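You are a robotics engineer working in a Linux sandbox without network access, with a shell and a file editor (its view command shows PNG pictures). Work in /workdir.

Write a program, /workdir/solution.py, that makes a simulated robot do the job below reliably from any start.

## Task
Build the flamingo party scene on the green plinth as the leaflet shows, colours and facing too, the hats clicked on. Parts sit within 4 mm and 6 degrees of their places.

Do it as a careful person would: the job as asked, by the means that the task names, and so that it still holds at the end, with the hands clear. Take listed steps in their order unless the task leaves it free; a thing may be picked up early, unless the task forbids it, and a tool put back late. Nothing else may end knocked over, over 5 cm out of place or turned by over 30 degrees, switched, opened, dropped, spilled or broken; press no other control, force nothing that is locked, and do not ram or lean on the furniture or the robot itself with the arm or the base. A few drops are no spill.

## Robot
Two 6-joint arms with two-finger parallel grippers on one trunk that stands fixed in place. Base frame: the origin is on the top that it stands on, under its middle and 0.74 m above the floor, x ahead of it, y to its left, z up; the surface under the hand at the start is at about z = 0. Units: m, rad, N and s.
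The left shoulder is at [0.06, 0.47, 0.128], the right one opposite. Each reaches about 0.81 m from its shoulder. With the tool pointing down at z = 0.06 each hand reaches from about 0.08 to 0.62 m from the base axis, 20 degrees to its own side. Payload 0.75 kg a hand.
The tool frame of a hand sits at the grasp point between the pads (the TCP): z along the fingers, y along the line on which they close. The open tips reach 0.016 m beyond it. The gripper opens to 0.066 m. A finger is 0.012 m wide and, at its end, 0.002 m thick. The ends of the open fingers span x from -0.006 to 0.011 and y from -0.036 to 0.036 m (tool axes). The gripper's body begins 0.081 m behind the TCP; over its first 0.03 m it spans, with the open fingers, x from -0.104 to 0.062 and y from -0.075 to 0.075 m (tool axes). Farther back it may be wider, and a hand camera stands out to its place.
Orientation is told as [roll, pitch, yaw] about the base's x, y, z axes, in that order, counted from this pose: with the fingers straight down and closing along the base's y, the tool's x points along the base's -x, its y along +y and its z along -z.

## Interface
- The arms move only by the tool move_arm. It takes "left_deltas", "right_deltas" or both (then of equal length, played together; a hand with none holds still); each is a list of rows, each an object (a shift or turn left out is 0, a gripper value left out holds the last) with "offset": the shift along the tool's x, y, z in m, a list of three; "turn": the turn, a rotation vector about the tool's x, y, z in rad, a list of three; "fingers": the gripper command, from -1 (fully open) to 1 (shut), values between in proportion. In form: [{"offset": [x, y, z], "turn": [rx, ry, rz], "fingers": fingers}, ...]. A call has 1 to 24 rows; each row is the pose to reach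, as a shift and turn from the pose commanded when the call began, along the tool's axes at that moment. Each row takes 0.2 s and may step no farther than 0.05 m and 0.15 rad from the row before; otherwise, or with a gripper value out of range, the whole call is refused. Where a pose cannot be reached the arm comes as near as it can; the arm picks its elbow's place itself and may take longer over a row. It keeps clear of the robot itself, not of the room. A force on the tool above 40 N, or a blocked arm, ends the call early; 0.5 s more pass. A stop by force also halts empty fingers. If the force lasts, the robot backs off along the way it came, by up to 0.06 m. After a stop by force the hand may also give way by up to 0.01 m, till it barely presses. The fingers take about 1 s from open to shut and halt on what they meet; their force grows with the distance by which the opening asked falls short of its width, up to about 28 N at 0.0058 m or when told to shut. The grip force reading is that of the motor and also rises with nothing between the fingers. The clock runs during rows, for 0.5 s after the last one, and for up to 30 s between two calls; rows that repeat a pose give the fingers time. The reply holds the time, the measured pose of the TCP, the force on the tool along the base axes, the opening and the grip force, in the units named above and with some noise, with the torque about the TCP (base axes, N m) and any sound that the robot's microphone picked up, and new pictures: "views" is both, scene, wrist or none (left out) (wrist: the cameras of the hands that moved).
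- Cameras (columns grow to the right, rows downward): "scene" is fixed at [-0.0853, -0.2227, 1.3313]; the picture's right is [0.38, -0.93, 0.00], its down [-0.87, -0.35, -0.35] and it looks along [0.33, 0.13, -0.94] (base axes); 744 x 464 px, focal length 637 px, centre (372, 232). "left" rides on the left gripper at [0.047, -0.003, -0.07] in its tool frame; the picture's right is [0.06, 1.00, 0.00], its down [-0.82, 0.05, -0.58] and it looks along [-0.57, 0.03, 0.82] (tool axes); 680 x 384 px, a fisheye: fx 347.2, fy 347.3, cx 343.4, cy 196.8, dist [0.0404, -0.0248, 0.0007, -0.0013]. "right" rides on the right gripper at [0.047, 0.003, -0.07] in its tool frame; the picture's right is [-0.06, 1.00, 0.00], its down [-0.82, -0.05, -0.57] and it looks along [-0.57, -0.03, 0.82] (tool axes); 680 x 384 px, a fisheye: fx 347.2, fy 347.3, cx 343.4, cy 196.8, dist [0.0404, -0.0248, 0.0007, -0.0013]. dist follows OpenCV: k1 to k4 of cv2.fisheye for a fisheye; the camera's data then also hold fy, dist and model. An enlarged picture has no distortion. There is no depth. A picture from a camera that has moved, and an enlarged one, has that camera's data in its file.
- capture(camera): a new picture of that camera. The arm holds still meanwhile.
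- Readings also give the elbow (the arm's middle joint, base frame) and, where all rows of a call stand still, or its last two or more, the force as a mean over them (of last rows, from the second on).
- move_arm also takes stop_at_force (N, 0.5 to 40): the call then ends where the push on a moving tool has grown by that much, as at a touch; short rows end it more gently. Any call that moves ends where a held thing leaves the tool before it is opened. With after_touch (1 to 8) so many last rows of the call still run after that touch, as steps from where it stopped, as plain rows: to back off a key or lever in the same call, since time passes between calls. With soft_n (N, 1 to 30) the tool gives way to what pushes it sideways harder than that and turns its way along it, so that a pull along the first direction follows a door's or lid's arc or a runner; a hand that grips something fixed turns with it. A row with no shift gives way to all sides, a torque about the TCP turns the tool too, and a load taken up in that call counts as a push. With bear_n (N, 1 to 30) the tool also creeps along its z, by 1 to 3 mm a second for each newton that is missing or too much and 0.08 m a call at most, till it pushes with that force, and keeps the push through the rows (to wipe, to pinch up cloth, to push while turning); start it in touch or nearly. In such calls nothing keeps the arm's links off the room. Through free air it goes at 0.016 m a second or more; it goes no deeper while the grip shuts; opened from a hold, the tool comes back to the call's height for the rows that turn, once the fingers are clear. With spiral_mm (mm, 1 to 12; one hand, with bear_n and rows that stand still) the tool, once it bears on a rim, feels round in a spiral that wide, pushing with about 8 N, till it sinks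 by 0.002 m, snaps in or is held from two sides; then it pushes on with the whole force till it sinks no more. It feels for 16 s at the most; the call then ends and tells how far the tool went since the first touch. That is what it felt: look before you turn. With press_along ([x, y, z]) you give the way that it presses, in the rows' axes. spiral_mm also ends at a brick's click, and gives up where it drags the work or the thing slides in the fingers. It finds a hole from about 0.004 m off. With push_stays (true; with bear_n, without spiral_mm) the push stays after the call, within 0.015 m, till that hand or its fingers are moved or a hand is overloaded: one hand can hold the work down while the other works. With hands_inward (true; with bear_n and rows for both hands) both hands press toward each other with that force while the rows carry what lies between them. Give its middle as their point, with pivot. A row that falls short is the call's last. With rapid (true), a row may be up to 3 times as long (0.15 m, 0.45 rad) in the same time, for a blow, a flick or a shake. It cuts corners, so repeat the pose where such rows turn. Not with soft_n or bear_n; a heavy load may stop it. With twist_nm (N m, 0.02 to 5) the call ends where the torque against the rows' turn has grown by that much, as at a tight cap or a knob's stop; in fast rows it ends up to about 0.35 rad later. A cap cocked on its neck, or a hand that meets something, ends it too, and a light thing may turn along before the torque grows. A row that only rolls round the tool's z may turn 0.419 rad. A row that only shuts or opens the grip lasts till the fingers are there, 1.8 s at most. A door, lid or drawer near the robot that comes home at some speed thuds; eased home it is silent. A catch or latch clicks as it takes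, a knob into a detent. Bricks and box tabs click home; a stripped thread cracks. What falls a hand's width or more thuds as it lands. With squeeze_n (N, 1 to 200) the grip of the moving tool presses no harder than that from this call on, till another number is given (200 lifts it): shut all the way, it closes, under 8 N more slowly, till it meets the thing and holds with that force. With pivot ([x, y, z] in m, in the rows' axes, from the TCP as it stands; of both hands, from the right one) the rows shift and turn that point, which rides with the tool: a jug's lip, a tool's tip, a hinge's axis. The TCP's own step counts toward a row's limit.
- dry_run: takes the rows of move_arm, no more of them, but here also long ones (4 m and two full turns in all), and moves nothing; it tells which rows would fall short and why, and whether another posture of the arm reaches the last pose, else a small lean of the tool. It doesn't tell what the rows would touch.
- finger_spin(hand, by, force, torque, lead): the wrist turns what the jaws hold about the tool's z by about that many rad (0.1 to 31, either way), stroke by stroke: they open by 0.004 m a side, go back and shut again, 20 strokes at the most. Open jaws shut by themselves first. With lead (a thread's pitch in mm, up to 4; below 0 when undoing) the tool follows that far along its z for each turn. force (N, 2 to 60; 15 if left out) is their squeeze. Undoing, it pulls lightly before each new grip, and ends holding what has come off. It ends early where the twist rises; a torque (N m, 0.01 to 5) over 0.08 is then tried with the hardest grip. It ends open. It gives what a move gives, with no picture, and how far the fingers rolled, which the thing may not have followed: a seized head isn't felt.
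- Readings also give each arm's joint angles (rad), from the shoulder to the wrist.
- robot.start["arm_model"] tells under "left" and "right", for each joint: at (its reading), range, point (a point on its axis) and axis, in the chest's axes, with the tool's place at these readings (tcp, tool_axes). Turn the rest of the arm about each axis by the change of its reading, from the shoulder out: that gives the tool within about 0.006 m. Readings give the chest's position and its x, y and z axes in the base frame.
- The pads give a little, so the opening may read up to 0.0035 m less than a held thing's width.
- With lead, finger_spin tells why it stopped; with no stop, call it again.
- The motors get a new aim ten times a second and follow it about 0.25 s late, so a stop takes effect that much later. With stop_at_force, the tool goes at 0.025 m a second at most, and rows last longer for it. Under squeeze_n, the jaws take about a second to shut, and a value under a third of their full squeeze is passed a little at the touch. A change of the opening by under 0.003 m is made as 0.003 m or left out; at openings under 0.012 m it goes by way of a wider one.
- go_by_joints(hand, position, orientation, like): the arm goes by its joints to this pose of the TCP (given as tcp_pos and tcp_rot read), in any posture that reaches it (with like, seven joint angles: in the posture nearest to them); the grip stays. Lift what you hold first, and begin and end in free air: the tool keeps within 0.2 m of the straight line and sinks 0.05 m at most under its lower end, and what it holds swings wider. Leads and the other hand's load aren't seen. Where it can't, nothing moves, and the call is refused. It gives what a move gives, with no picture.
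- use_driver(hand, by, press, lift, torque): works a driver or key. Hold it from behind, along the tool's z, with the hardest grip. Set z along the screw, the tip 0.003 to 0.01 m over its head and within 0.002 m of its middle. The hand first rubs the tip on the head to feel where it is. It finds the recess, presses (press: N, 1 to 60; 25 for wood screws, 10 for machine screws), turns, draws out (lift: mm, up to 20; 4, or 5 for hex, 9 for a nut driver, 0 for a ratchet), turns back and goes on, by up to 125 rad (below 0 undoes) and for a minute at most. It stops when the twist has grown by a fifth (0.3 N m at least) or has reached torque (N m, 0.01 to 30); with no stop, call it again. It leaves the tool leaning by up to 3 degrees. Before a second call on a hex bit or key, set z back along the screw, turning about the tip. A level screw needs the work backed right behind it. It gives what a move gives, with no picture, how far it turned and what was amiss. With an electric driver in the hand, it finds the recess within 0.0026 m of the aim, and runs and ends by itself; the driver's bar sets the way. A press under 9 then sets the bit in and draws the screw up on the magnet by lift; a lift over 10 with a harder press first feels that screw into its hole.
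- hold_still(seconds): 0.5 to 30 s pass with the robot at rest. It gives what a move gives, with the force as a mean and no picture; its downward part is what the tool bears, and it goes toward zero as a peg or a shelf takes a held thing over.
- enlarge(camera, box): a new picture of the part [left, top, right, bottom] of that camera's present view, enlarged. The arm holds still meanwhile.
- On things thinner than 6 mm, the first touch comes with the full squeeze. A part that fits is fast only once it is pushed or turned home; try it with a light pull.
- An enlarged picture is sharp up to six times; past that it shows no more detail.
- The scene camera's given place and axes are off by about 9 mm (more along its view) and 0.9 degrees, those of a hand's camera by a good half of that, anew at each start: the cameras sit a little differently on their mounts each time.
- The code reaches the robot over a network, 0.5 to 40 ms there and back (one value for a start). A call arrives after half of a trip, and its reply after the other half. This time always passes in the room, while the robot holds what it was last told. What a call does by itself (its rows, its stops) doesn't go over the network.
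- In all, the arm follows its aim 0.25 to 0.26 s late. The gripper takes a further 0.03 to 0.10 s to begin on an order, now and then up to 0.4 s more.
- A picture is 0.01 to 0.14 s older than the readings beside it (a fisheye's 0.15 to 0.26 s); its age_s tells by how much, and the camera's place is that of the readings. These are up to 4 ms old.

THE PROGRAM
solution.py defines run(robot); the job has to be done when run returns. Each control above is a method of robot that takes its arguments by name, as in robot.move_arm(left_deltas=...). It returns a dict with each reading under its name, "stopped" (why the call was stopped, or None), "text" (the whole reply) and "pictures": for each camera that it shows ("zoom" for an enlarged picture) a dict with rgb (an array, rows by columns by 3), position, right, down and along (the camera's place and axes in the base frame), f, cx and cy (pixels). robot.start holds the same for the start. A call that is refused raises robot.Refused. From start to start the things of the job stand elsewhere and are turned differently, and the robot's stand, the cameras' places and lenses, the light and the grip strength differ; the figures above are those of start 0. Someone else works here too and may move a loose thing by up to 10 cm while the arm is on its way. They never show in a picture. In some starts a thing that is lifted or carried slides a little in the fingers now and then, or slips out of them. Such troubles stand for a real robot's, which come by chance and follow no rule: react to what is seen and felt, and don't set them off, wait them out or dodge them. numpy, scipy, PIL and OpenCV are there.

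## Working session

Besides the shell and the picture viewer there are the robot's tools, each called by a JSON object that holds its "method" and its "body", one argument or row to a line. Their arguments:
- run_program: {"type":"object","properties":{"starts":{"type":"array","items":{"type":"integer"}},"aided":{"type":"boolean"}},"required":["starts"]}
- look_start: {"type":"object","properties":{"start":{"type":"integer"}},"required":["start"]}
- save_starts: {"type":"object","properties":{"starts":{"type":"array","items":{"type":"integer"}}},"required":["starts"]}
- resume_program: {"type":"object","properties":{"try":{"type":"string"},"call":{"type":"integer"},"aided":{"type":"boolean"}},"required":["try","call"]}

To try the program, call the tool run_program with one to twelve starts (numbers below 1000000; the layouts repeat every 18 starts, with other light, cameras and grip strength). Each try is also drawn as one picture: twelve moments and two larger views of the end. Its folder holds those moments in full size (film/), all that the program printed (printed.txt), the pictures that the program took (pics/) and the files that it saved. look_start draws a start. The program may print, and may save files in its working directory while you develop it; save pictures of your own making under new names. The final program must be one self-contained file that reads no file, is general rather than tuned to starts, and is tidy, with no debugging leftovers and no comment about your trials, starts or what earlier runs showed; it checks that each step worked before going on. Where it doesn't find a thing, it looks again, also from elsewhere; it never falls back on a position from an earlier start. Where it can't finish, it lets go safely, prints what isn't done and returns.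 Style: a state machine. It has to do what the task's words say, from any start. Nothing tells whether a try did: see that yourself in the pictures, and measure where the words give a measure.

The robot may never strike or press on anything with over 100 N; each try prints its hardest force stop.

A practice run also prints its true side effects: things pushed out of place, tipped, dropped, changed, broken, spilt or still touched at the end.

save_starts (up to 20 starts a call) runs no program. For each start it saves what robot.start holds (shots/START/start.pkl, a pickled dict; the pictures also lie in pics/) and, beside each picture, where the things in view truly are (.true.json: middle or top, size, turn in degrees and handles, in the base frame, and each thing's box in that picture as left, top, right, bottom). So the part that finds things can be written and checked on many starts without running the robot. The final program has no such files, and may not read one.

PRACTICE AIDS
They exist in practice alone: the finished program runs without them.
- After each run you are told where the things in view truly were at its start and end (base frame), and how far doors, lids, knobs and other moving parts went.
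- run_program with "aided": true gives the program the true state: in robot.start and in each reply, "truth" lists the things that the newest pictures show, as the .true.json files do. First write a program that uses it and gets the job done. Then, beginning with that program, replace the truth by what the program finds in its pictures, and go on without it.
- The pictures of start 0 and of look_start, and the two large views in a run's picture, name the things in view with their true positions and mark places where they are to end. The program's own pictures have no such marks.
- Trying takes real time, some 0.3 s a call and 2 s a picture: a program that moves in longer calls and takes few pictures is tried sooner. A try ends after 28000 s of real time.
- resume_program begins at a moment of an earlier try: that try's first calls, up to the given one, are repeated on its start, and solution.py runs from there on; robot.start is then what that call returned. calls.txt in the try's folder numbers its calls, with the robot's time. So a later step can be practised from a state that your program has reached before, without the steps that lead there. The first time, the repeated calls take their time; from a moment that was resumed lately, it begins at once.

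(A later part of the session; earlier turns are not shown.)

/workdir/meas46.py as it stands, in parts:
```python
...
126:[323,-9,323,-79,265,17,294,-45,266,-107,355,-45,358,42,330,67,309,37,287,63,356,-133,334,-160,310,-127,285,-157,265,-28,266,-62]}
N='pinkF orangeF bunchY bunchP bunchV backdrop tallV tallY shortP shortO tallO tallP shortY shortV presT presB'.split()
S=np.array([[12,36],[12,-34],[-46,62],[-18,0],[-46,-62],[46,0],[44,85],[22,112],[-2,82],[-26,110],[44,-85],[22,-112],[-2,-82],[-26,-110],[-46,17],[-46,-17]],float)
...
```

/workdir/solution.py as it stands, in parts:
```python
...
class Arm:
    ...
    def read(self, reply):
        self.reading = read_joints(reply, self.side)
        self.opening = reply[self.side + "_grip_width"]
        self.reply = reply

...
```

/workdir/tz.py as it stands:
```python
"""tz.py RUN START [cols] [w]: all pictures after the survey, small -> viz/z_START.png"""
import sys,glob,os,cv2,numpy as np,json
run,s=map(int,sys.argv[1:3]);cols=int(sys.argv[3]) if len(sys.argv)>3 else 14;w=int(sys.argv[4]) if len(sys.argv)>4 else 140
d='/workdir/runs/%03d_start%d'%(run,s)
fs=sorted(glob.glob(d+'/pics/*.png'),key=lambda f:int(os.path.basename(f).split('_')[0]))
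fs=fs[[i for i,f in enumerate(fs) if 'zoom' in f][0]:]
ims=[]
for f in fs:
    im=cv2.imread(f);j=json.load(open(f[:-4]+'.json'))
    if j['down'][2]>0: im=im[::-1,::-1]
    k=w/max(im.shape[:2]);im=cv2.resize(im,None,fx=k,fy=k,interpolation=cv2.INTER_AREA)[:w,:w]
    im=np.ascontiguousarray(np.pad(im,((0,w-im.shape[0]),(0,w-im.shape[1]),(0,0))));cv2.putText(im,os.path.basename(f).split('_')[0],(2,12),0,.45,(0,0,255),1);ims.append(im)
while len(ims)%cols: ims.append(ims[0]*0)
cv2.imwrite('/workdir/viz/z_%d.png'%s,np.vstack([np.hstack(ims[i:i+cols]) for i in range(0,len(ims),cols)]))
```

View /workdir/viz/a.png

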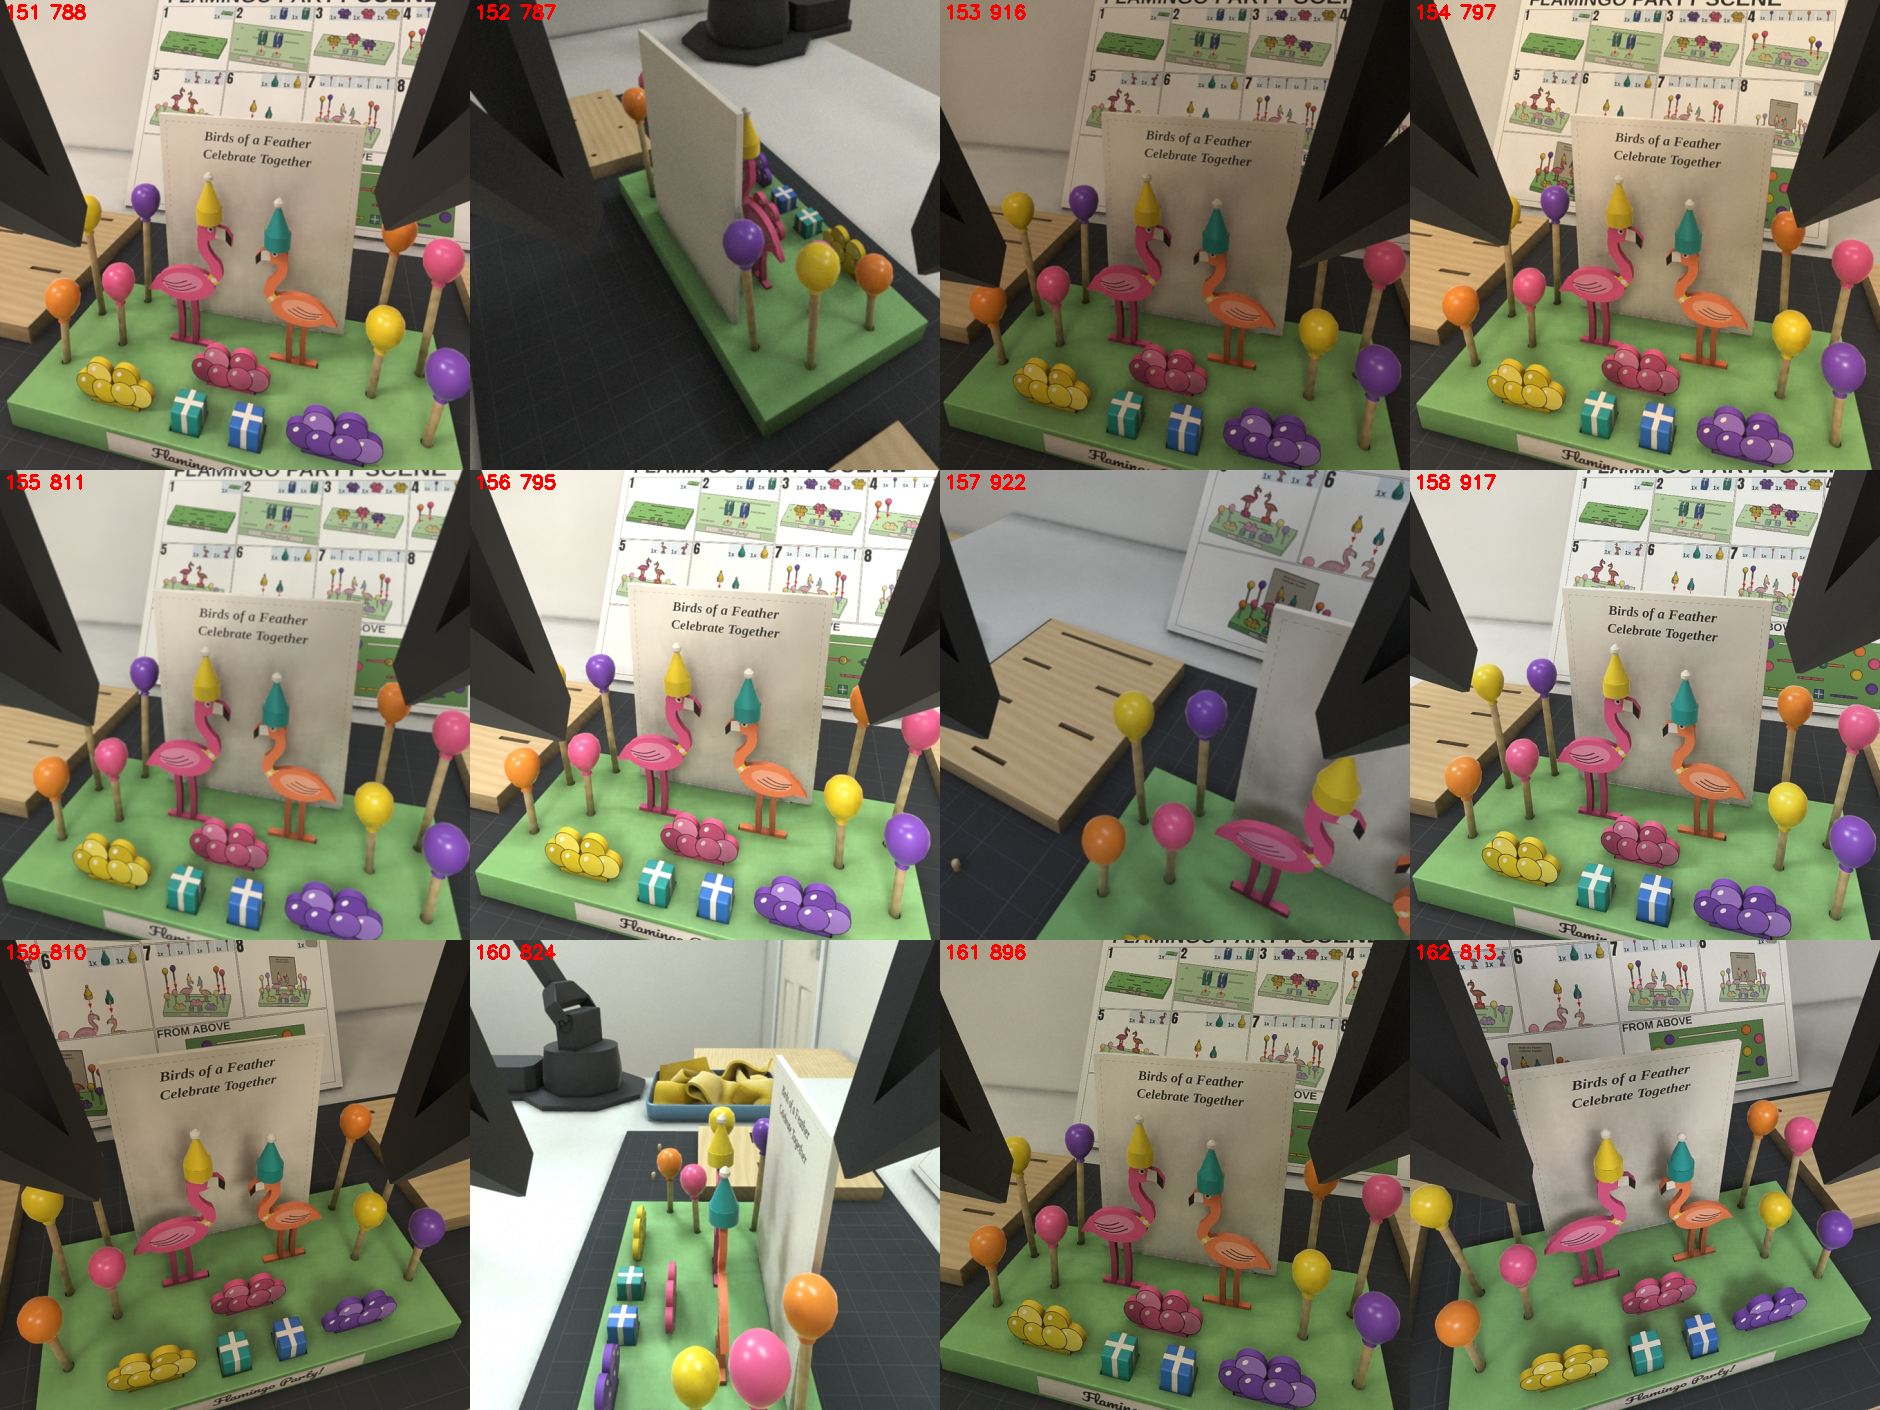

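```bash
cd /workdir && cmp solution.py bak/solution_036_final.py && python3 -m py_compile solution.py && wc -l solution.py && (grep -n -i "log(\|open(\|pickle\|truth\|aided\|trial run\|start [0-9]" solution.py || echo "no leftovers") && sed -n 1,28p solution.py
```

```text
2397 solution.py
no leftovers
"""Builds the flamingo party scene on the green plinth, in the order of the leaflet.

Both hands first look round, which calibrates them on the plinth and finds the parts. For each part,
one hand then takes it and holds it over its seat, while the other hand's camera measures both.
The states (see Job at the end of the file):

    survey -> choose -> locate -> plan -> approach -> grasp -> lift -> carry -> measure -> insert
    insert -> (click -> straighten | lean) -> release -> choose -> ... -> inspect -> finish

A part that is lost leads to search, one that lies awkwardly to put_down, a thing that has been moved
to review, and any other Setback to recover.
"""

import copy
import functools
import itertools
import re
from dataclasses import dataclass

import cv2
import numpy as np
from scipy import ndimage
from scipy.linalg import block_diag
from scipy.optimize import least_squares
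from scipy.sparse.csgraph import dijkstra
from scipy.spatial.transform import Rotation

MM = 1e-3
```

{"method": "run_program", "body": {
  "starts": [163,164,165,166,167,168,169,170,171,172,173,174]
}}

```text
start 163: the program ran to its end; ended at 1443 s after 774 calls; force stops 0; side effects: none; picture: runs/061_start163/film.png
truly, at the start (base frame, m): flamingo figure middle [0.427, 0.23, 0.067], turned -90.0 degrees; flamingo figure middle [0.427, 0.15, 0.061], turned -90.0 degrees; balloon bunch middle [0.377, 0.23, 0.03], turned -90.0 degrees; balloon bunch middle [0.377, 0.15, 0.03], turned -90.0 degrees; balloon bunch middle [0.327, 0.19, 0.03], turned -90.0 degrees; backdrop middle [0.477, 0.19, 0.091], turned -90.0 degrees; tall balloon middle [0.427, -0.346, 0.065], turned -90.0 degrees; tall balloon middle [0.468, -0.223, 0.065], turned -90.0 degrees; short balloon middle [0.421, -0.385, 0.007], turned 81.0 degrees; short balloon middle [0.33, -0.305, 0.027], turned -51.0 degrees; tall balloon middle [0.466, -0.304, 0.065], turned -90.0 degrees; tall balloon middle [0.428, -0.264, 0.065], turned -90.0 degrees; short balloon middle [0.424, -0.17, 0.013], turned 35.0 degrees; short balloon middle [0.514, -0.083, 0.011], turned -119.0 degrees; toy present middle [0.214, -0.357, 0.02], turned -32.0 degrees; toy present middle [0.289, -0.194, 0.02], turned -26.0 degrees
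truly, at the end (base frame, m): flamingo figure middle [0.324, -0.008, 0.071], turned -90.0 degrees; flamingo figure middle [0.324, -0.078, 0.065], turned 90.0 degrees; balloon bunch middle [0.266, 0.018, 0.034], turned -90.0 degrees; balloon bunch middle [0.294, -0.045, 0.034], turned -90.0 degrees; balloon bunch middle [0.266, -0.106, 0.034], turned -90.0 degrees; backdrop middle [0.357, -0.044, 0.095], turned -90.0 degrees; tall balloon middle [0.356, 0.038, 0.069], turned -59.0 degrees; tall balloon middle [0.333, 0.07, 0.069], turned -135.0 degrees; short balloon middle [0.309, 0.037, 0.049], turned 175.0 degrees; short balloon middle [0.286, 0.065, 0.049], turned -87.0 degrees; tall balloon middle [0.356, -0.133, 0.069], turned -75.0 degrees; tall balloon middle [0.331, -0.156, 0.069], turned -75.0 degrees; short balloon middle [0.31, -0.127, 0.049], turned 94.0 degrees; short balloon middle [0.285, -0.155, 0.049], turned -164.0 degrees; toy present middle [0.265, -0.028, 0.026], turned 0.0 degrees; toy present middle [0.265, -0.062, 0.026], turned 0.0 degrees
The scene is built.

start 164: the program ran to its end; ended at 1340 s after 740 calls; force stops 0; side effects: none; picture: runs/061_start164/film.png
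truly, at the start (base frame, m): flamingo figure middle [0.427, 0.23, 0.067], turned -90.0 degrees; flamingo figure middle [0.427, 0.15, 0.061], turned -90.0 degrees; balloon bunch middle [0.377, 0.23, 0.03], turned -90.0 degrees; balloon bunch middle [0.377, 0.15, 0.03], turned -90.0 degrees; balloon bunch middle [0.327, 0.19, 0.03], turned -90.0 degrees; backdrop middle [0.477, 0.19, 0.091], turned -90.0 degrees; tall balloon middle [0.426, -0.346, 0.065], turned -90.0 degrees; tall balloon middle [0.468, -0.224, 0.065], turned -90.0 degrees; short balloon middle [0.519, -0.309, 0.009], turned 18.0 degrees; short balloon middle [0.371, -0.415, 0.007], turned -83.0 degrees; tall balloon middle [0.466, -0.304, 0.065], turned -90.0 degrees; tall balloon middle [0.427, -0.264, 0.065], turned -90.0 degrees; short balloon middle [0.444, -0.118, 0.013], turned 137.0 degrees; short balloon middle [0.49, 0.005, 0.013], turned -26.0 degrees; toy present middle [0.302, -0.318, 0.02], turned -111.0 degrees; toy present middle [0.115, -0.157, 0.014], turned 80.0 degrees
truly, at the end (base frame, m): flamingo figure middle [0.324, -0.009, 0.071], turned -90.0 degrees; flamingo figure middle [0.324, -0.078, 0.065], turned 90.0 degrees; balloon bunch middle [0.266, 0.017, 0.034], turned -90.0 degrees; balloon bunch middle [0.294, -0.045, 0.034], turned -90.0 degrees; balloon bunch middle [0.266, -0.107, 0.034], turned -90.0 degrees; backdrop middle [0.361, -0.044, 0.095], turned -90.0 degrees; tall balloon middle [0.356, 0.043, 0.069], turned -43.0 degrees; tall balloon middle [0.335, 0.07, 0.069], turned -59.0 degrees; short balloon middle [0.312, 0.037, 0.049], turned -171.0 degrees; short balloon middle [0.288, 0.066, 0.049], turned -8.0 degrees; tall balloon middle [0.356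, -0.127, 0.069], turned -75.0 degrees; tall balloon middle [0.334, -0.154, 0.069], turned -74.0 degrees; short balloon middle [0.31, -0.127, 0.049], turned 82.0 degrees; short balloon middle [0.286, -0.154, 0.049], turned 89.0 degrees; toy present middle [0.266, -0.028, 0.026], turned -90.0 degrees; toy present middle [0.266, -0.062, 0.026], turned -1.0 degrees
The scene is built.

start 165: the program ran to its end; ended at 1411 s after 772 calls; force stops 0; side effects: none; picture: runs/061_start165/film.png
truly, at the start (base frame, m): flamingo figure middle [0.427, 0.23, 0.067], turned -90.0 degrees; flamingo figure middle [0.427, 0.15, 0.061], turned -90.0 degrees; balloon bunch middle [0.377, 0.23, 0.03], turned -90.0 degrees; balloon bunch middle [0.377, 0.15, 0.03], turned -90.0 degrees; balloon bunch middle [0.327, 0.19, 0.03], turned -90.0 degrees; backdrop middle [0.477, 0.19, 0.091], turned -90.0 degrees; tall balloon middle [0.427, -0.346, 0.065], turned -90.0 degrees; tall balloon middle [0.468, -0.223, 0.065], turned -90.0 degrees; short balloon middle [0.523, -0.395, 0.007], turned 104.0 degrees; short balloon middle [0.35, -0.385, 0.007], turned -79.0 degrees; tall balloon middle [0.466, -0.304, 0.065], turned -90.0 degrees; tall balloon middle [0.428, -0.264, 0.065], turned -90.0 degrees; short balloon middle [0.465, -0.065, 0.013], turned -32.0 degrees; short balloon middle [0.407, -0.149, 0.013], turned -29.0 degrees; toy present middle [0.261, -0.391, 0.008], turned -4.0 degrees; toy present middle [0.185, -0.173, 0.014], turned 91.0 degrees
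truly, at the end (base frame, m): flamingo figure middle [0.324, -0.008, 0.071], turned -89.0 degrees; flamingo figure middle [0.324, -0.079, 0.065], turned 90.0 degrees; balloon bunch middle [0.266, 0.018, 0.034], turned -90.0 degrees; balloon bunch middle [0.294, -0.044, 0.034], turned -90.0 degrees; balloon bunch middle [0.266, -0.107, 0.034], turned -90.0 degrees; backdrop middle [0.36, -0.044, 0.095], turned -90.0 degrees; tall balloon middle [0.359, 0.04, 0.069], turned -101.0 degrees; tall balloon middle [0.337, 0.067, 0.069], turned -103.0 degrees; short balloon middle [0.308, 0.039, 0.049], turned -168.0 degrees; short balloon middle [0.285, 0.067, 0.049], turned 121.0 degrees; tall balloon middle [0.359, -0.129, 0.069], turned -76.0 degrees; tall balloon middle [0.331, -0.157, 0.069], turned -76.0 degrees; short balloon middle [0.31, -0.127, 0.049], turned 176.0 degrees; short balloon middle [0.285, -0.154, 0.049], turned 160.0 degrees; toy present middle [0.265, -0.028, 0.026], turned 89.0 degrees; toy present middle [0.266, -0.062, 0.026], turned 89.0 degrees
The scene is built.

start 166: the program ran to its end; ended at 1450 s after 807 calls; force stops 0; side effects: none; picture: runs/061_start166/film.png
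truly, at the start (base frame, m): flamingo figure middle [0.427, 0.23, 0.067], turned -90.0 degrees; flamingo figure middle [0.427, 0.15, 0.061], turned -90.0 degrees; balloon bunch middle [0.377, 0.23, 0.03], turned -90.0 degrees; balloon bunch middle [0.377, 0.15, 0.03], turned -90.0 degrees; balloon bunch middle [0.327, 0.19, 0.03], turned -90.0 degrees; backdrop middle [0.477, 0.19, 0.091], turned -90.0 degrees; tall balloon middle [0.426, -0.346, 0.065], turned -90.0 degrees; tall balloon middle [0.468, -0.224, 0.065], turned -90.0 degrees; short balloon middle [0.499, -0.37, 0.009], turned -31.0 degrees; short balloon middle [0.34, -0.377, 0.01], turned 72.0 degrees; tall balloon middle [0.466, -0.304, 0.065], turned -90.0 degrees; tall balloon middle [0.427, -0.264, 0.065], turned -90.0 degrees; short balloon middle [0.321, -0.234, 0.023], turned 136.0 degrees; short balloon middle [0.416, 0.024, 0.013], turned -128.0 degrees; toy present middle [0.221, -0.329, 0.02], turned 26.0 degrees; toy present middle [0.221, -0.2, 0.02], turned -114.0 degrees
truly, at the end (base frame, m): flamingo figure middle [0.324, -0.008, 0.071], turned -90.0 degrees; flamingo figure middle [0.324, -0.079, 0.065], turned 90.0 degrees; balloon bunch middle [0.266, 0.018, 0.034], turned -91.0 degrees; balloon bunch middle [0.294, -0.044, 0.034], turned -90.0 degrees; balloon bunch middle [0.266, -0.106, 0.034], turned -90.0 degrees; backdrop middle [0.36, -0.044, 0.095], turned -90.0 degrees; tall balloon middle [0.356, 0.038, 0.069], turned -59.0 degrees; tall balloon middle [0.334, 0.064, 0.069], turned -15.0 degrees; short balloon middle [0.31, 0.038, 0.049], turned 144.0 degrees; short balloon middle [0.284, 0.066, 0.049], turned 126.0 degrees; tall balloon middle [0.356, -0.127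, 0.069], turned -75.0 degrees; tall balloon middle [0.334, -0.154, 0.069], turned -75.0 degrees; short balloon middle [0.308, -0.126, 0.049], turned 96.0 degrees; short balloon middle [0.284, -0.153, 0.049], turned 60.0 degrees; toy present middle [0.266, -0.027, 0.026], turned 90.0 degrees; toy present middle [0.265, -0.061, 0.026], turned -90.0 degrees
The scene is built.

start 167: the program ran to its end; ended at 1368 s after 748 calls; force stops 0; side effects: none; picture: runs/061_start167/film.png
truly, at the start (base frame, m): flamingo figure middle [0.427, 0.23, 0.067], turned -90.0 degrees; flamingo figure middle [0.427, 0.15, 0.061], turned -90.0 degrees; balloon bunch middle [0.377, 0.23, 0.03], turned -90.0 degrees; balloon bunch middle [0.377, 0.15, 0.03], turned -90.0 degrees; balloon bunch middle [0.327, 0.19, 0.03], turned -90.0 degrees; backdrop middle [0.477, 0.19, 0.091], turned -90.0 degrees; tall balloon middle [0.426, -0.346, 0.065], turned -90.0 degrees; tall balloon middle [0.468, -0.224, 0.065], turned -90.0 degrees; short balloon middle [0.505, -0.356, 0.012], turned 177.0 degrees; short balloon middle [0.302, -0.266, 0.013], turned 164.0 degrees; tall balloon middle [0.466, -0.304, 0.065], turned -90.0 degrees; tall balloon middle [0.427, -0.264, 0.065], turned -90.0 degrees; short balloon middle [0.342, -0.265, 0.045], turned -90.0 degrees; short balloon middle [0.46, 0.026, 0.013], turned -59.0 degrees; toy present middle [0.291, -0.408, 0.014], turned 65.0 degrees; toy present middle [0.282, -0.195, 0.02], turned -125.0 degrees
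truly, at the end (base frame, m): flamingo figure middle [0.323, -0.007, 0.071], turned -90.0 degrees; flamingo figure middle [0.323, -0.077, 0.065], turned 90.0 degrees; balloon bunch middle [0.265, 0.018, 0.034], turned -90.0 degrees; balloon bunch middle [0.293, -0.043, 0.034], turned -90.0 degrees; balloon bunch middle [0.265, -0.105, 0.034], turned -90.0 degrees; backdrop middle [0.359, -0.043, 0.095], turned -90.0 degrees; tall balloon middle [0.355, 0.039, 0.069], turned -59.0 degrees; tall balloon middle [0.33, 0.068, 0.069], turned -15.0 degrees; short balloon middle [0.309, 0.037, 0.049], turned 160.0 degrees; short balloon middle [0.285, 0.066, 0.049], turned 76.0 degrees; tall balloon middle [0.355, -0.131, 0.069], turned -75.0 degrees; tall balloon middle [0.33, -0.155, 0.069], turned -75.0 degrees; short balloon middle [0.309, -0.125, 0.049], turned -60.0 degrees; short balloon middle [0.284, -0.154, 0.049], turned 94.0 degrees; toy present middle [0.265, -0.027, 0.026], turned 180.0 degrees; toy present middle [0.265, -0.06, 0.026], turned -90.0 degrees
The scene is built.

start 168: the program ran to its end; ended at 1308 s after 727 calls; force stops 0; side effects: none; picture: runs/061_start168/film.png
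truly, at the start (base frame, m): flamingo figure middle [0.427, 0.23, 0.067], turned -90.0 degrees; flamingo figure middle [0.427, 0.15, 0.061], turned -90.0 degrees; balloon bunch middle [0.377, 0.23, 0.03], turned -90.0 degrees; balloon bunch middle [0.377, 0.15, 0.03], turned -90.0 degrees; balloon bunch middle [0.327, 0.19, 0.03], turned -90.0 degrees; backdrop middle [0.477, 0.19, 0.091], turned -90.0 degrees; tall balloon middle [0.427, -0.346, 0.065], turned -90.0 degrees; tall balloon middle [0.468, -0.223, 0.065], turned -90.0 degrees; short balloon middle [0.354, -0.31, 0.029], turned -162.0 degrees; short balloon middle [0.301, -0.26, 0.013], turned -30.0 degrees; tall balloon middle [0.466, -0.304, 0.065], turned -90.0 degrees; tall balloon middle [0.428, -0.264, 0.065], turned -90.0 degrees; short balloon middle [0.489, 0.006, 0.013], turned -155.0 degrees; short balloon middle [0.438, -0.09, 0.013], turned 80.0 degrees; toy present middle [0.202, -0.386, 0.014], turned -46.0 degrees; toy present middle [0.133, -0.163, 0.014], turned -53.0 degrees
truly, at the end (base frame, m): flamingo figure middle [0.324, -0.009, 0.071], turned -90.0 degrees; flamingo figure middle [0.324, -0.078, 0.065], turned 90.0 degrees; balloon bunch middle [0.266, 0.018, 0.034], turned -90.0 degrees; balloon bunch middle [0.294, -0.044, 0.034], turned -90.0 degrees; balloon bunch middle [0.266, -0.106, 0.034], turned -90.0 degrees; backdrop middle [0.36, -0.044, 0.095], turned -90.0 degrees; tall balloon middle [0.358, 0.038, 0.068], turned -58.0 degrees; tall balloon middle [0.336, 0.07, 0.068], turned -122.0 degrees; short balloon middle [0.311, 0.036, 0.049], turned -83.0 degrees; short balloon middle [0.284, 0.065, 0.049], turned 107.0 degrees; tall balloon middle [0.356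, -0.127, 0.069], turned -75.0 degrees; tall balloon middle [0.334, -0.159, 0.069], turned -70.0 degrees; short balloon middle [0.31, -0.127, 0.049], turned 75.0 degrees; short balloon middle [0.286, -0.155, 0.049], turned 87.0 degrees; toy present middle [0.266, -0.027, 0.026], turned 0.0 degrees; toy present middle [0.266, -0.061, 0.026], turned 0.0 degrees
The scene is built.

start 169: the program ran to its end; ended at 1645 s after 882 calls; force stops 0; side effects: none; picture: runs/061_start169/film.png
truly, at the start (base frame, m): flamingo figure middle [0.427, 0.23, 0.067], turned -90.0 degrees; flamingo figure middle [0.427, 0.15, 0.061], turned -90.0 degrees; balloon bunch middle [0.377, 0.23, 0.03], turned -90.0 degrees; balloon bunch middle [0.377, 0.15, 0.03], turned -90.0 degrees; balloon bunch middle [0.327, 0.19, 0.03], turned -90.0 degrees; backdrop middle [0.477, 0.19, 0.091], turned -90.0 degrees; tall balloon middle [0.427, -0.346, 0.065], turned -90.0 degrees; tall balloon middle [0.468, -0.223, 0.065], turned -90.0 degrees; short balloon middle [0.502, -0.381, 0.009], turned -33.0 degrees; short balloon middle [0.345, -0.387, 0.007], turned 91.0 degrees; tall balloon middle [0.466, -0.304, 0.065], turned -90.0 degrees; tall balloon middle [0.428, -0.264, 0.065], turned -90.0 degrees; short balloon middle [0.48, -0.147, 0.013], turned 33.0 degrees; short balloon middle [0.426, 0.025, 0.013], turned -13.0 degrees; toy present middle [0.209, -0.384, 0.014], turned -31.0 degrees; toy present middle [0.181, -0.222, 0.008], turned 93.0 degrees
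truly, at the end (base frame, m): flamingo figure middle [0.324, -0.009, 0.071], turned -90.0 degrees; flamingo figure middle [0.324, -0.079, 0.065], turned 90.0 degrees; balloon bunch middle [0.266, 0.018, 0.034], turned -90.0 degrees; balloon bunch middle [0.294, -0.045, 0.034], turned -90.0 degrees; balloon bunch middle [0.266, -0.106, 0.034], turned -90.0 degrees; backdrop middle [0.358, -0.044, 0.095], turned -90.0 degrees; tall balloon middle [0.357, 0.038, 0.069], turned -59.0 degrees; tall balloon middle [0.332, 0.067, 0.069], turned -8.0 degrees; short balloon middle [0.311, 0.038, 0.049], turned -164.0 degrees; short balloon middle [0.287, 0.066, 0.049], turned 110.0 degrees; tall balloon middle [0.356, -0.133, 0.069], turned -75.0 degrees; tall balloon middle [0.334, -0.16, 0.069], turned -74.0 degrees; short balloon middle [0.311, -0.129, 0.049], turned -165.0 degrees; short balloon middle [0.286, -0.155, 0.049], turned 114.0 degrees; toy present middle [0.266, -0.028, 0.026], turned 0.0 degrees; toy present middle [0.265, -0.062, 0.026], turned -91.0 degrees
The scene is built.

start 170: the program ran to its end; ended at 1505 s after 836 calls; force stops 0; side effects: none; picture: runs/061_start170/film.png
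truly, at the start (base frame, m): flamingo figure middle [0.427, 0.23, 0.067], turned -90.0 degrees; flamingo figure middle [0.427, 0.15, 0.061], turned -90.0 degrees; balloon bunch middle [0.377, 0.23, 0.03], turned -90.0 degrees; balloon bunch middle [0.377, 0.15, 0.03], turned -90.0 degrees; balloon bunch middle [0.327, 0.19, 0.03], turned -90.0 degrees; backdrop middle [0.477, 0.19, 0.091], turned -90.0 degrees; tall balloon middle [0.427, -0.346, 0.065], turned -90.0 degrees; tall balloon middle [0.468, -0.223, 0.065], turned -90.0 degrees; short balloon middle [0.301, -0.271, 0.013], turned 14.0 degrees; short balloon middle [0.322, -0.372, 0.011], turned -114.0 degrees; tall balloon middle [0.466, -0.304, 0.065], turned -90.0 degrees; tall balloon middle [0.428, -0.264, 0.065], turned -90.0 degrees; short balloon middle [0.466, 0.063, 0.013], turned -49.0 degrees; short balloon middle [0.466, -0.026, 0.013], turned 45.0 degrees; toy present middle [0.183, -0.381, 0.008], turned -31.0 degrees; toy present middle [0.17, -0.225, 0.014], turned -123.0 degrees
truly, at the end (base frame, m): flamingo figure middle [0.324, -0.008, 0.071], turned -90.0 degrees; flamingo figure middle [0.325, -0.078, 0.065], turned 89.0 degrees; balloon bunch middle [0.266, 0.018, 0.034], turned -90.0 degrees; balloon bunch middle [0.294, -0.044, 0.034], turned -90.0 degrees; balloon bunch middle [0.266, -0.106, 0.034], turned -90.0 degrees; backdrop middle [0.36, -0.044, 0.095], turned -90.0 degrees; tall balloon middle [0.358, 0.038, 0.068], turned -58.0 degrees; tall balloon middle [0.331, 0.068, 0.069], turned -105.0 degrees; short balloon middle [0.311, 0.039, 0.049], turned -140.0 degrees; short balloon middle [0.286, 0.066, 0.049], turned 116.0 degrees; tall balloon middle [0.359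, -0.129, 0.069], turned -75.0 degrees; tall balloon middle [0.334, -0.159, 0.069], turned -75.0 degrees; short balloon middle [0.31, -0.126, 0.049], turned 67.0 degrees; short balloon middle [0.284, -0.154, 0.049], turned 82.0 degrees; toy present middle [0.266, -0.027, 0.026], turned 179.0 degrees; toy present middle [0.266, -0.062, 0.026], turned -89.0 degrees
The scene is built.

start 171: the program ran to its end; ended at 1406 s after 760 calls; force stops 0; side effects: none; picture: runs/061_start171/film.png
truly, at the start (base frame, m): flamingo figure middle [0.427, 0.23, 0.067], turned -90.0 degrees; flamingo figure middle [0.427, 0.15, 0.061], turned -90.0 degrees; balloon bunch middle [0.377, 0.23, 0.03], turned -90.0 degrees; balloon bunch middle [0.377, 0.15, 0.03], turned -90.0 degrees; balloon bunch middle [0.327, 0.19, 0.03], turned -90.0 degrees; backdrop middle [0.477, 0.19, 0.091], turned -90.0 degrees; tall balloon middle [0.426, -0.346, 0.065], turned -90.0 degrees; tall balloon middle [0.468, -0.224, 0.065], turned -90.0 degrees; short balloon middle [0.321, -0.365, 0.012], turned -134.0 degrees; short balloon middle [0.52, -0.365, 0.011], turned -155.0 degrees; tall balloon middle [0.466, -0.304, 0.065], turned -90.0 degrees; tall balloon middle [0.427, -0.264, 0.065], turned -90.0 degrees; short balloon middle [0.499, 0.007, 0.011], turned 82.0 degrees; short balloon middle [0.432, -0.137, 0.013], turned 35.0 degrees; toy present middle [0.228, -0.414, 0.014], turned 161.0 degrees; toy present middle [0.216, -0.181, 0.02], turned 27.0 degrees
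truly, at the end (base frame, m): flamingo figure middle [0.323, -0.008, 0.071], turned -90.0 degrees; flamingo figure middle [0.323, -0.078, 0.065], turned 90.0 degrees; balloon bunch middle [0.266, 0.018, 0.034], turned -90.0 degrees; balloon bunch middle [0.293, -0.044, 0.034], turned -90.0 degrees; balloon bunch middle [0.266, -0.106, 0.034], turned -90.0 degrees; backdrop middle [0.355, -0.044, 0.095], turned -90.0 degrees; tall balloon middle [0.356, 0.038, 0.069], turned -58.0 degrees; tall balloon middle [0.333, 0.065, 0.069], turned -6.0 degrees; short balloon middle [0.308, 0.037, 0.049], turned 118.0 degrees; short balloon middle [0.286, 0.066, 0.049], turned 49.0 degrees; tall balloon middle [0.358, -0.129, 0.069], turned -75.0 degrees; tall balloon middle [0.331, -0.156, 0.069], turned -75.0 degrees; short balloon middle [0.309, -0.126, 0.049], turned 60.0 degrees; short balloon middle [0.285, -0.154, 0.049], turned 96.0 degrees; toy present middle [0.265, -0.028, 0.026], turned -90.0 degrees; toy present middle [0.266, -0.062, 0.026], turned 89.0 degrees
The scene is built.

start 172: the program ran to its end; ended at 1841 s after 1039 calls; force stops 0; side effects: none; picture: runs/061_start172/film.png
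truly, at the start (base frame, m): flamingo figure middle [0.427, 0.23, 0.067], turned -90.0 degrees; flamingo figure middle [0.427, 0.15, 0.061], turned -90.0 degrees; balloon bunch middle [0.377, 0.23, 0.03], turned -90.0 degrees; balloon bunch middle [0.377, 0.15, 0.03], turned -90.0 degrees; balloon bunch middle [0.327, 0.19, 0.03], turned -90.0 degrees; backdrop middle [0.477, 0.19, 0.091], turned -90.0 degrees; tall balloon middle [0.427, -0.346, 0.065], turned -90.0 degrees; tall balloon middle [0.468, -0.223, 0.065], turned -90.0 degrees; short balloon middle [0.507, -0.319, 0.012], turned -159.0 degrees; short balloon middle [0.309, -0.369, 0.009], turned 25.0 degrees; tall balloon middle [0.466, -0.304, 0.065], turned -90.0 degrees; tall balloon middle [0.428, -0.264, 0.065], turned -90.0 degrees; short balloon middle [0.461, -0.157, 0.013], turned 80.0 degrees; short balloon middle [0.477, 0.069, 0.013], turned -137.0 degrees; toy present middle [0.253, -0.363, 0.02], turned 104.0 degrees; toy present middle [0.24, -0.27, 0.02], turned -48.0 degrees
truly, at the end (base frame, m): flamingo figure middle [0.323, -0.011, 0.071], turned -91.0 degrees; flamingo figure middle [0.322, -0.081, 0.065], turned 89.0 degrees; balloon bunch middle [0.266, 0.016, 0.034], turned -92.0 degrees; balloon bunch middle [0.293, -0.047, 0.034], turned -91.0 degrees; balloon bunch middle [0.264, -0.108, 0.034], turned -91.0 degrees; backdrop middle [0.357, -0.047, 0.095], turned -91.0 degrees; tall balloon middle [0.359, 0.035, 0.068], turned -59.0 degrees; tall balloon middle [0.332, 0.065, 0.069], turned -91.0 degrees; short balloon middle [0.311, 0.034, 0.049], turned -127.0 degrees; short balloon middle [0.288, 0.062, 0.049], turned 169.0 degrees; tall balloon middle [0.35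, -0.131, 0.069], turned -75.0 degrees; tall balloon middle [0.331, -0.162, 0.069], turned -61.0 degrees; short balloon middle [0.309, -0.127, 0.049], turned -166.0 degrees; short balloon middle [0.281, -0.156, 0.049], turned 84.0 degrees; toy present middle [0.265, -0.029, 0.026], turned 178.0 degrees; toy present middle [0.264, -0.063, 0.026], turned -2.0 degrees
Not done: the orange tall balloon is not in its place (the orange tall balloon was not seen in its seat).
Not done: the pink tall balloon is not in its place (the pink tall balloon was not seen in its seat).

start 173: the program ran to its end; ended at 1304 s after 726 calls; force stops 0; side effects: none; picture: runs/061_start173/film.png
truly, at the start (base frame, m): flamingo figure middle [0.427, 0.23, 0.067], turned -90.0 degrees; flamingo figure middle [0.427, 0.15, 0.061], turned -90.0 degrees; balloon bunch middle [0.377, 0.23, 0.03], turned -90.0 degrees; balloon bunch middle [0.377, 0.15, 0.03], turned -90.0 degrees; balloon bunch middle [0.327, 0.19, 0.03], turned -90.0 degrees; backdrop middle [0.477, 0.19, 0.091], turned -90.0 degrees; tall balloon middle [0.427, -0.346, 0.065], turned -90.0 degrees; tall balloon middle [0.468, -0.223, 0.065], turned -90.0 degrees; short balloon middle [0.382, -0.305, 0.045], turned -90.0 degrees; short balloon middle [0.487, -0.413, 0.007], turned 83.0 degrees; tall balloon middle [0.466, -0.304, 0.065], turned -90.0 degrees; tall balloon middle [0.428, -0.264, 0.065], turned -90.0 degrees; short balloon middle [0.455, -0.122, 0.013], turned 49.0 degrees; short balloon middle [0.336, -0.205, 0.024], turned 84.0 degrees; toy present middle [0.226, -0.327, 0.02], turned 25.0 degrees; toy present middle [0.229, -0.204, 0.02], turned 37.0 degrees
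truly, at the end (base frame, m): flamingo figure middle [0.324, -0.009, 0.071], turned -90.0 degrees; flamingo figure middle [0.324, -0.079, 0.065], turned 91.0 degrees; balloon bunch middle [0.266, 0.017, 0.034], turned -90.0 degrees; balloon bunch middle [0.294, -0.045, 0.034], turned -90.0 degrees; balloon bunch middle [0.266, -0.107, 0.034], turned -90.0 degrees; backdrop middle [0.356, -0.045, 0.095], turned -90.0 degrees; tall balloon middle [0.357, 0.038, 0.069], turned -59.0 degrees; tall balloon middle [0.334, 0.07, 0.069], turned -16.0 degrees; short balloon middle [0.311, 0.036, 0.049], turned -60.0 degrees; short balloon middle [0.284, 0.063, 0.049], turned -101.0 degrees; tall balloon middle [0.355, -0.133, 0.069], turned -75.0 degrees; tall balloon middle [0.337, -0.157, 0.069], turned -76.0 degrees; short balloon middle [0.31, -0.127, 0.049], turned 88.0 degrees; short balloon middle [0.286, -0.155, 0.049], turned -103.0 degrees; toy present middle [0.266, -0.029, 0.026], turned 90.0 degrees; toy present middle [0.266, -0.063, 0.026], turned 89.0 degrees
The scene is built.

start 174: the program ran to its end; ended at 1314 s after 712 calls; force stops 0; side effects: none; picture: runs/061_start174/film.png
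truly, at the start (base frame, m): flamingo figure middle [0.427, 0.23, 0.067], turned -90.0 degrees; flamingo figure middle [0.427, 0.15, 0.061], turned -90.0 degrees; balloon bunch middle [0.377, 0.23, 0.03], turned -90.0 degrees; balloon bunch middle [0.377, 0.15, 0.03], turned -90.0 degrees; balloon bunch middle [0.327, 0.19, 0.03], turned -90.0 degrees; backdrop middle [0.477, 0.19, 0.091], turned -90.0 degrees; tall balloon middle [0.426, -0.346, 0.065], turned -90.0 degrees; tall balloon middle [0.468, -0.224, 0.065], turned -90.0 degrees; short balloon middle [0.349, -0.408, 0.007], turned -101.0 degrees; short balloon middle [0.508, -0.355, 0.009], turned 134.0 degrees; tall balloon middle [0.466, -0.304, 0.065], turned -90.0 degrees; tall balloon middle [0.427, -0.264, 0.065], turned -90.0 degrees; short balloon middle [0.428, -0.125, 0.013], turned 74.0 degrees; short balloon middle [0.518, -0.152, 0.01], turned -30.0 degrees; toy present middle [0.276, -0.279, 0.02], turned 69.0 degrees; toy present middle [0.164, -0.18, 0.014], turned -20.0 degrees
truly, at the end (base frame, m): flamingo figure middle [0.324, -0.009, 0.071], turned -90.0 degrees; flamingo figure middle [0.324, -0.079, 0.065], turned 90.0 degrees; balloon bunch middle [0.266, 0.017, 0.034], turned -90.0 degrees; balloon bunch middle [0.294, -0.045, 0.034], turned -90.0 degrees; balloon bunch middle [0.266, -0.107, 0.034], turned -90.0 degrees; backdrop middle [0.358, -0.045, 0.095], turned -90.0 degrees; tall balloon middle [0.355, 0.038, 0.069], turned -59.0 degrees; tall balloon middle [0.331, 0.067, 0.069], turned -1.0 degrees; short balloon middle [0.309, 0.037, 0.049], turned 0.0 degrees; short balloon middle [0.284, 0.067, 0.049], turned -46.0 degrees; tall balloon middle [0.353,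 -0.13, 0.069], turned -75.0 degrees; tall balloon middle [0.331, -0.156, 0.069], turned -60.0 degrees; short balloon middle [0.308, -0.126, 0.049], turned 89.0 degrees; short balloon middle [0.284, -0.156, 0.049], turned -109.0 degrees; toy present middle [0.265, -0.028, 0.026], turned 90.0 degrees; toy present middle [0.265, -0.062, 0.026], turned -1.0 degrees
The scene is built.
```

```bash
cd /workdir && export OMP_NUM_THREADS=1 OPENBLAS_NUM_THREADS=1 && cmp solution.py bak/solution_036_final.py
python3 - <<'E'
s=open('meas46.py').read()
a=s.index('D={');b=s.index("N='pinkF")
D='''D={163:[324,-8,324,-78,266,18,294,-45,266,-106,357,-44,356,38,333,70,309,37,286,65,356,-133,331,-156,310,-127,285,-155,265,-28,265,-62],
164:[324,-9,324,-78,266,17,294,-45,266,-107,361,-44,356,43,335,70,312,37,288,66,356,-127,334,-154,310,-127,286,-154,266,-28,266,-62],
165:[324,-8,324,-79,266,18,294,-44,266,-107,360,-44,359,40,337,67,308,39,285,67,359,-129,331,-157,310,-127,285,-154,265,-28,266,-62],
166:[324,-8,324,-79,266,18,294,-44,266,-106,360,-44,356,38,334,64,310,38,284,66,356,-127,334,-154,308,-126,284,-153,266,-27,265,-61],
167:[323,-7,323,-77,265,18,293,-43,265,-105,359,-43,355,39,330,68,309,37,285,66,355,-131,330,-155,309,-125,284,-154,265,-27,265,-60],
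168:[324,-9,324,-78,266,18,294,-44,266,-106,360,-44,358,38,336,70,311,36,284,65,356,-127,334,-159,310,-127,286,-155,266,-27,266,-61],
169:[324,-9,324,-79,266,18,294,-45,266,-106,358,-44,357,38,332,67,311,38,287,66,356,-133,334,-160,311,-129,286,-155,266,-28,265,-62],
170:[324,-8,325,-78,266,18,294,-44,266,-106,360,-44,358,38,331,68,311,39,286,66,359,-129,334,-159,310,-126,284,-154,266,-27,266,-62],
171:[323,-8,323,-78,266,18,293,-44,266,-106,355,-44,356,38,333,65,308,37,286,66,358,-129,331,-156,309,-126,285,-154,265,-28,266,-62],
172:[323,-11,322,-81,266,16,293,-47,264,-108,357,-47,359,35,332,65,311,34,288,62,350,-131,331,-162,309,-127,281,-156,265,-29,264,-63],
173:[324,-9,324,-79,266,17,294,-45,266,-107,356,-45,357,38,334,70,311,36,284,63,355,-133,337,-157,310,-127,286,-155,266,-29,266,-63],
174:[324,-9,324,-79,266,17,294,-45,266,-107,358,-45,355,38,331,67,309,37,284,67,353,-130,331,-156,308,-126,284,-156,265,-28,265,-62]}
'''
open('meas61.py','w').write(s[:a]+D+s[b:])
E
python3 meas61.py | awk '{print $1, $(NF-2),$(NF-1),$NF}' | tail -12; python3 meas61.py | grep ^172; python3 tz.py 61 172 16 120
```

```text
163 max 3.7 tallO
164 max 3.0 backdrop
165 max 3.4 tallY
166 max 3.8 tallY
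167 max 3.1 tallP
168 max 3.2 tallV
169 max 3.2 tallP
170 max 3.6 tallV
171 max 2.9 tallV
172 max 3.7 tallV
173 max 3.2 tallO
174 max 2.6 tallP
172  -0.4,  0.0  -0.2,  0.0   0.1,  0.0   0.2, -0.5   0.3,  0.0   0.2,  0.6   2.8, -2.4  -2.7,  0.2   0.8, -1.2   1.3, -1.6  -3.3,  1.5   0.2, -2.8   1.6,  1.8  -1.9,  0.3  -0.1,  0.0  -0.5,  0.0 max 3.7 tallV
```

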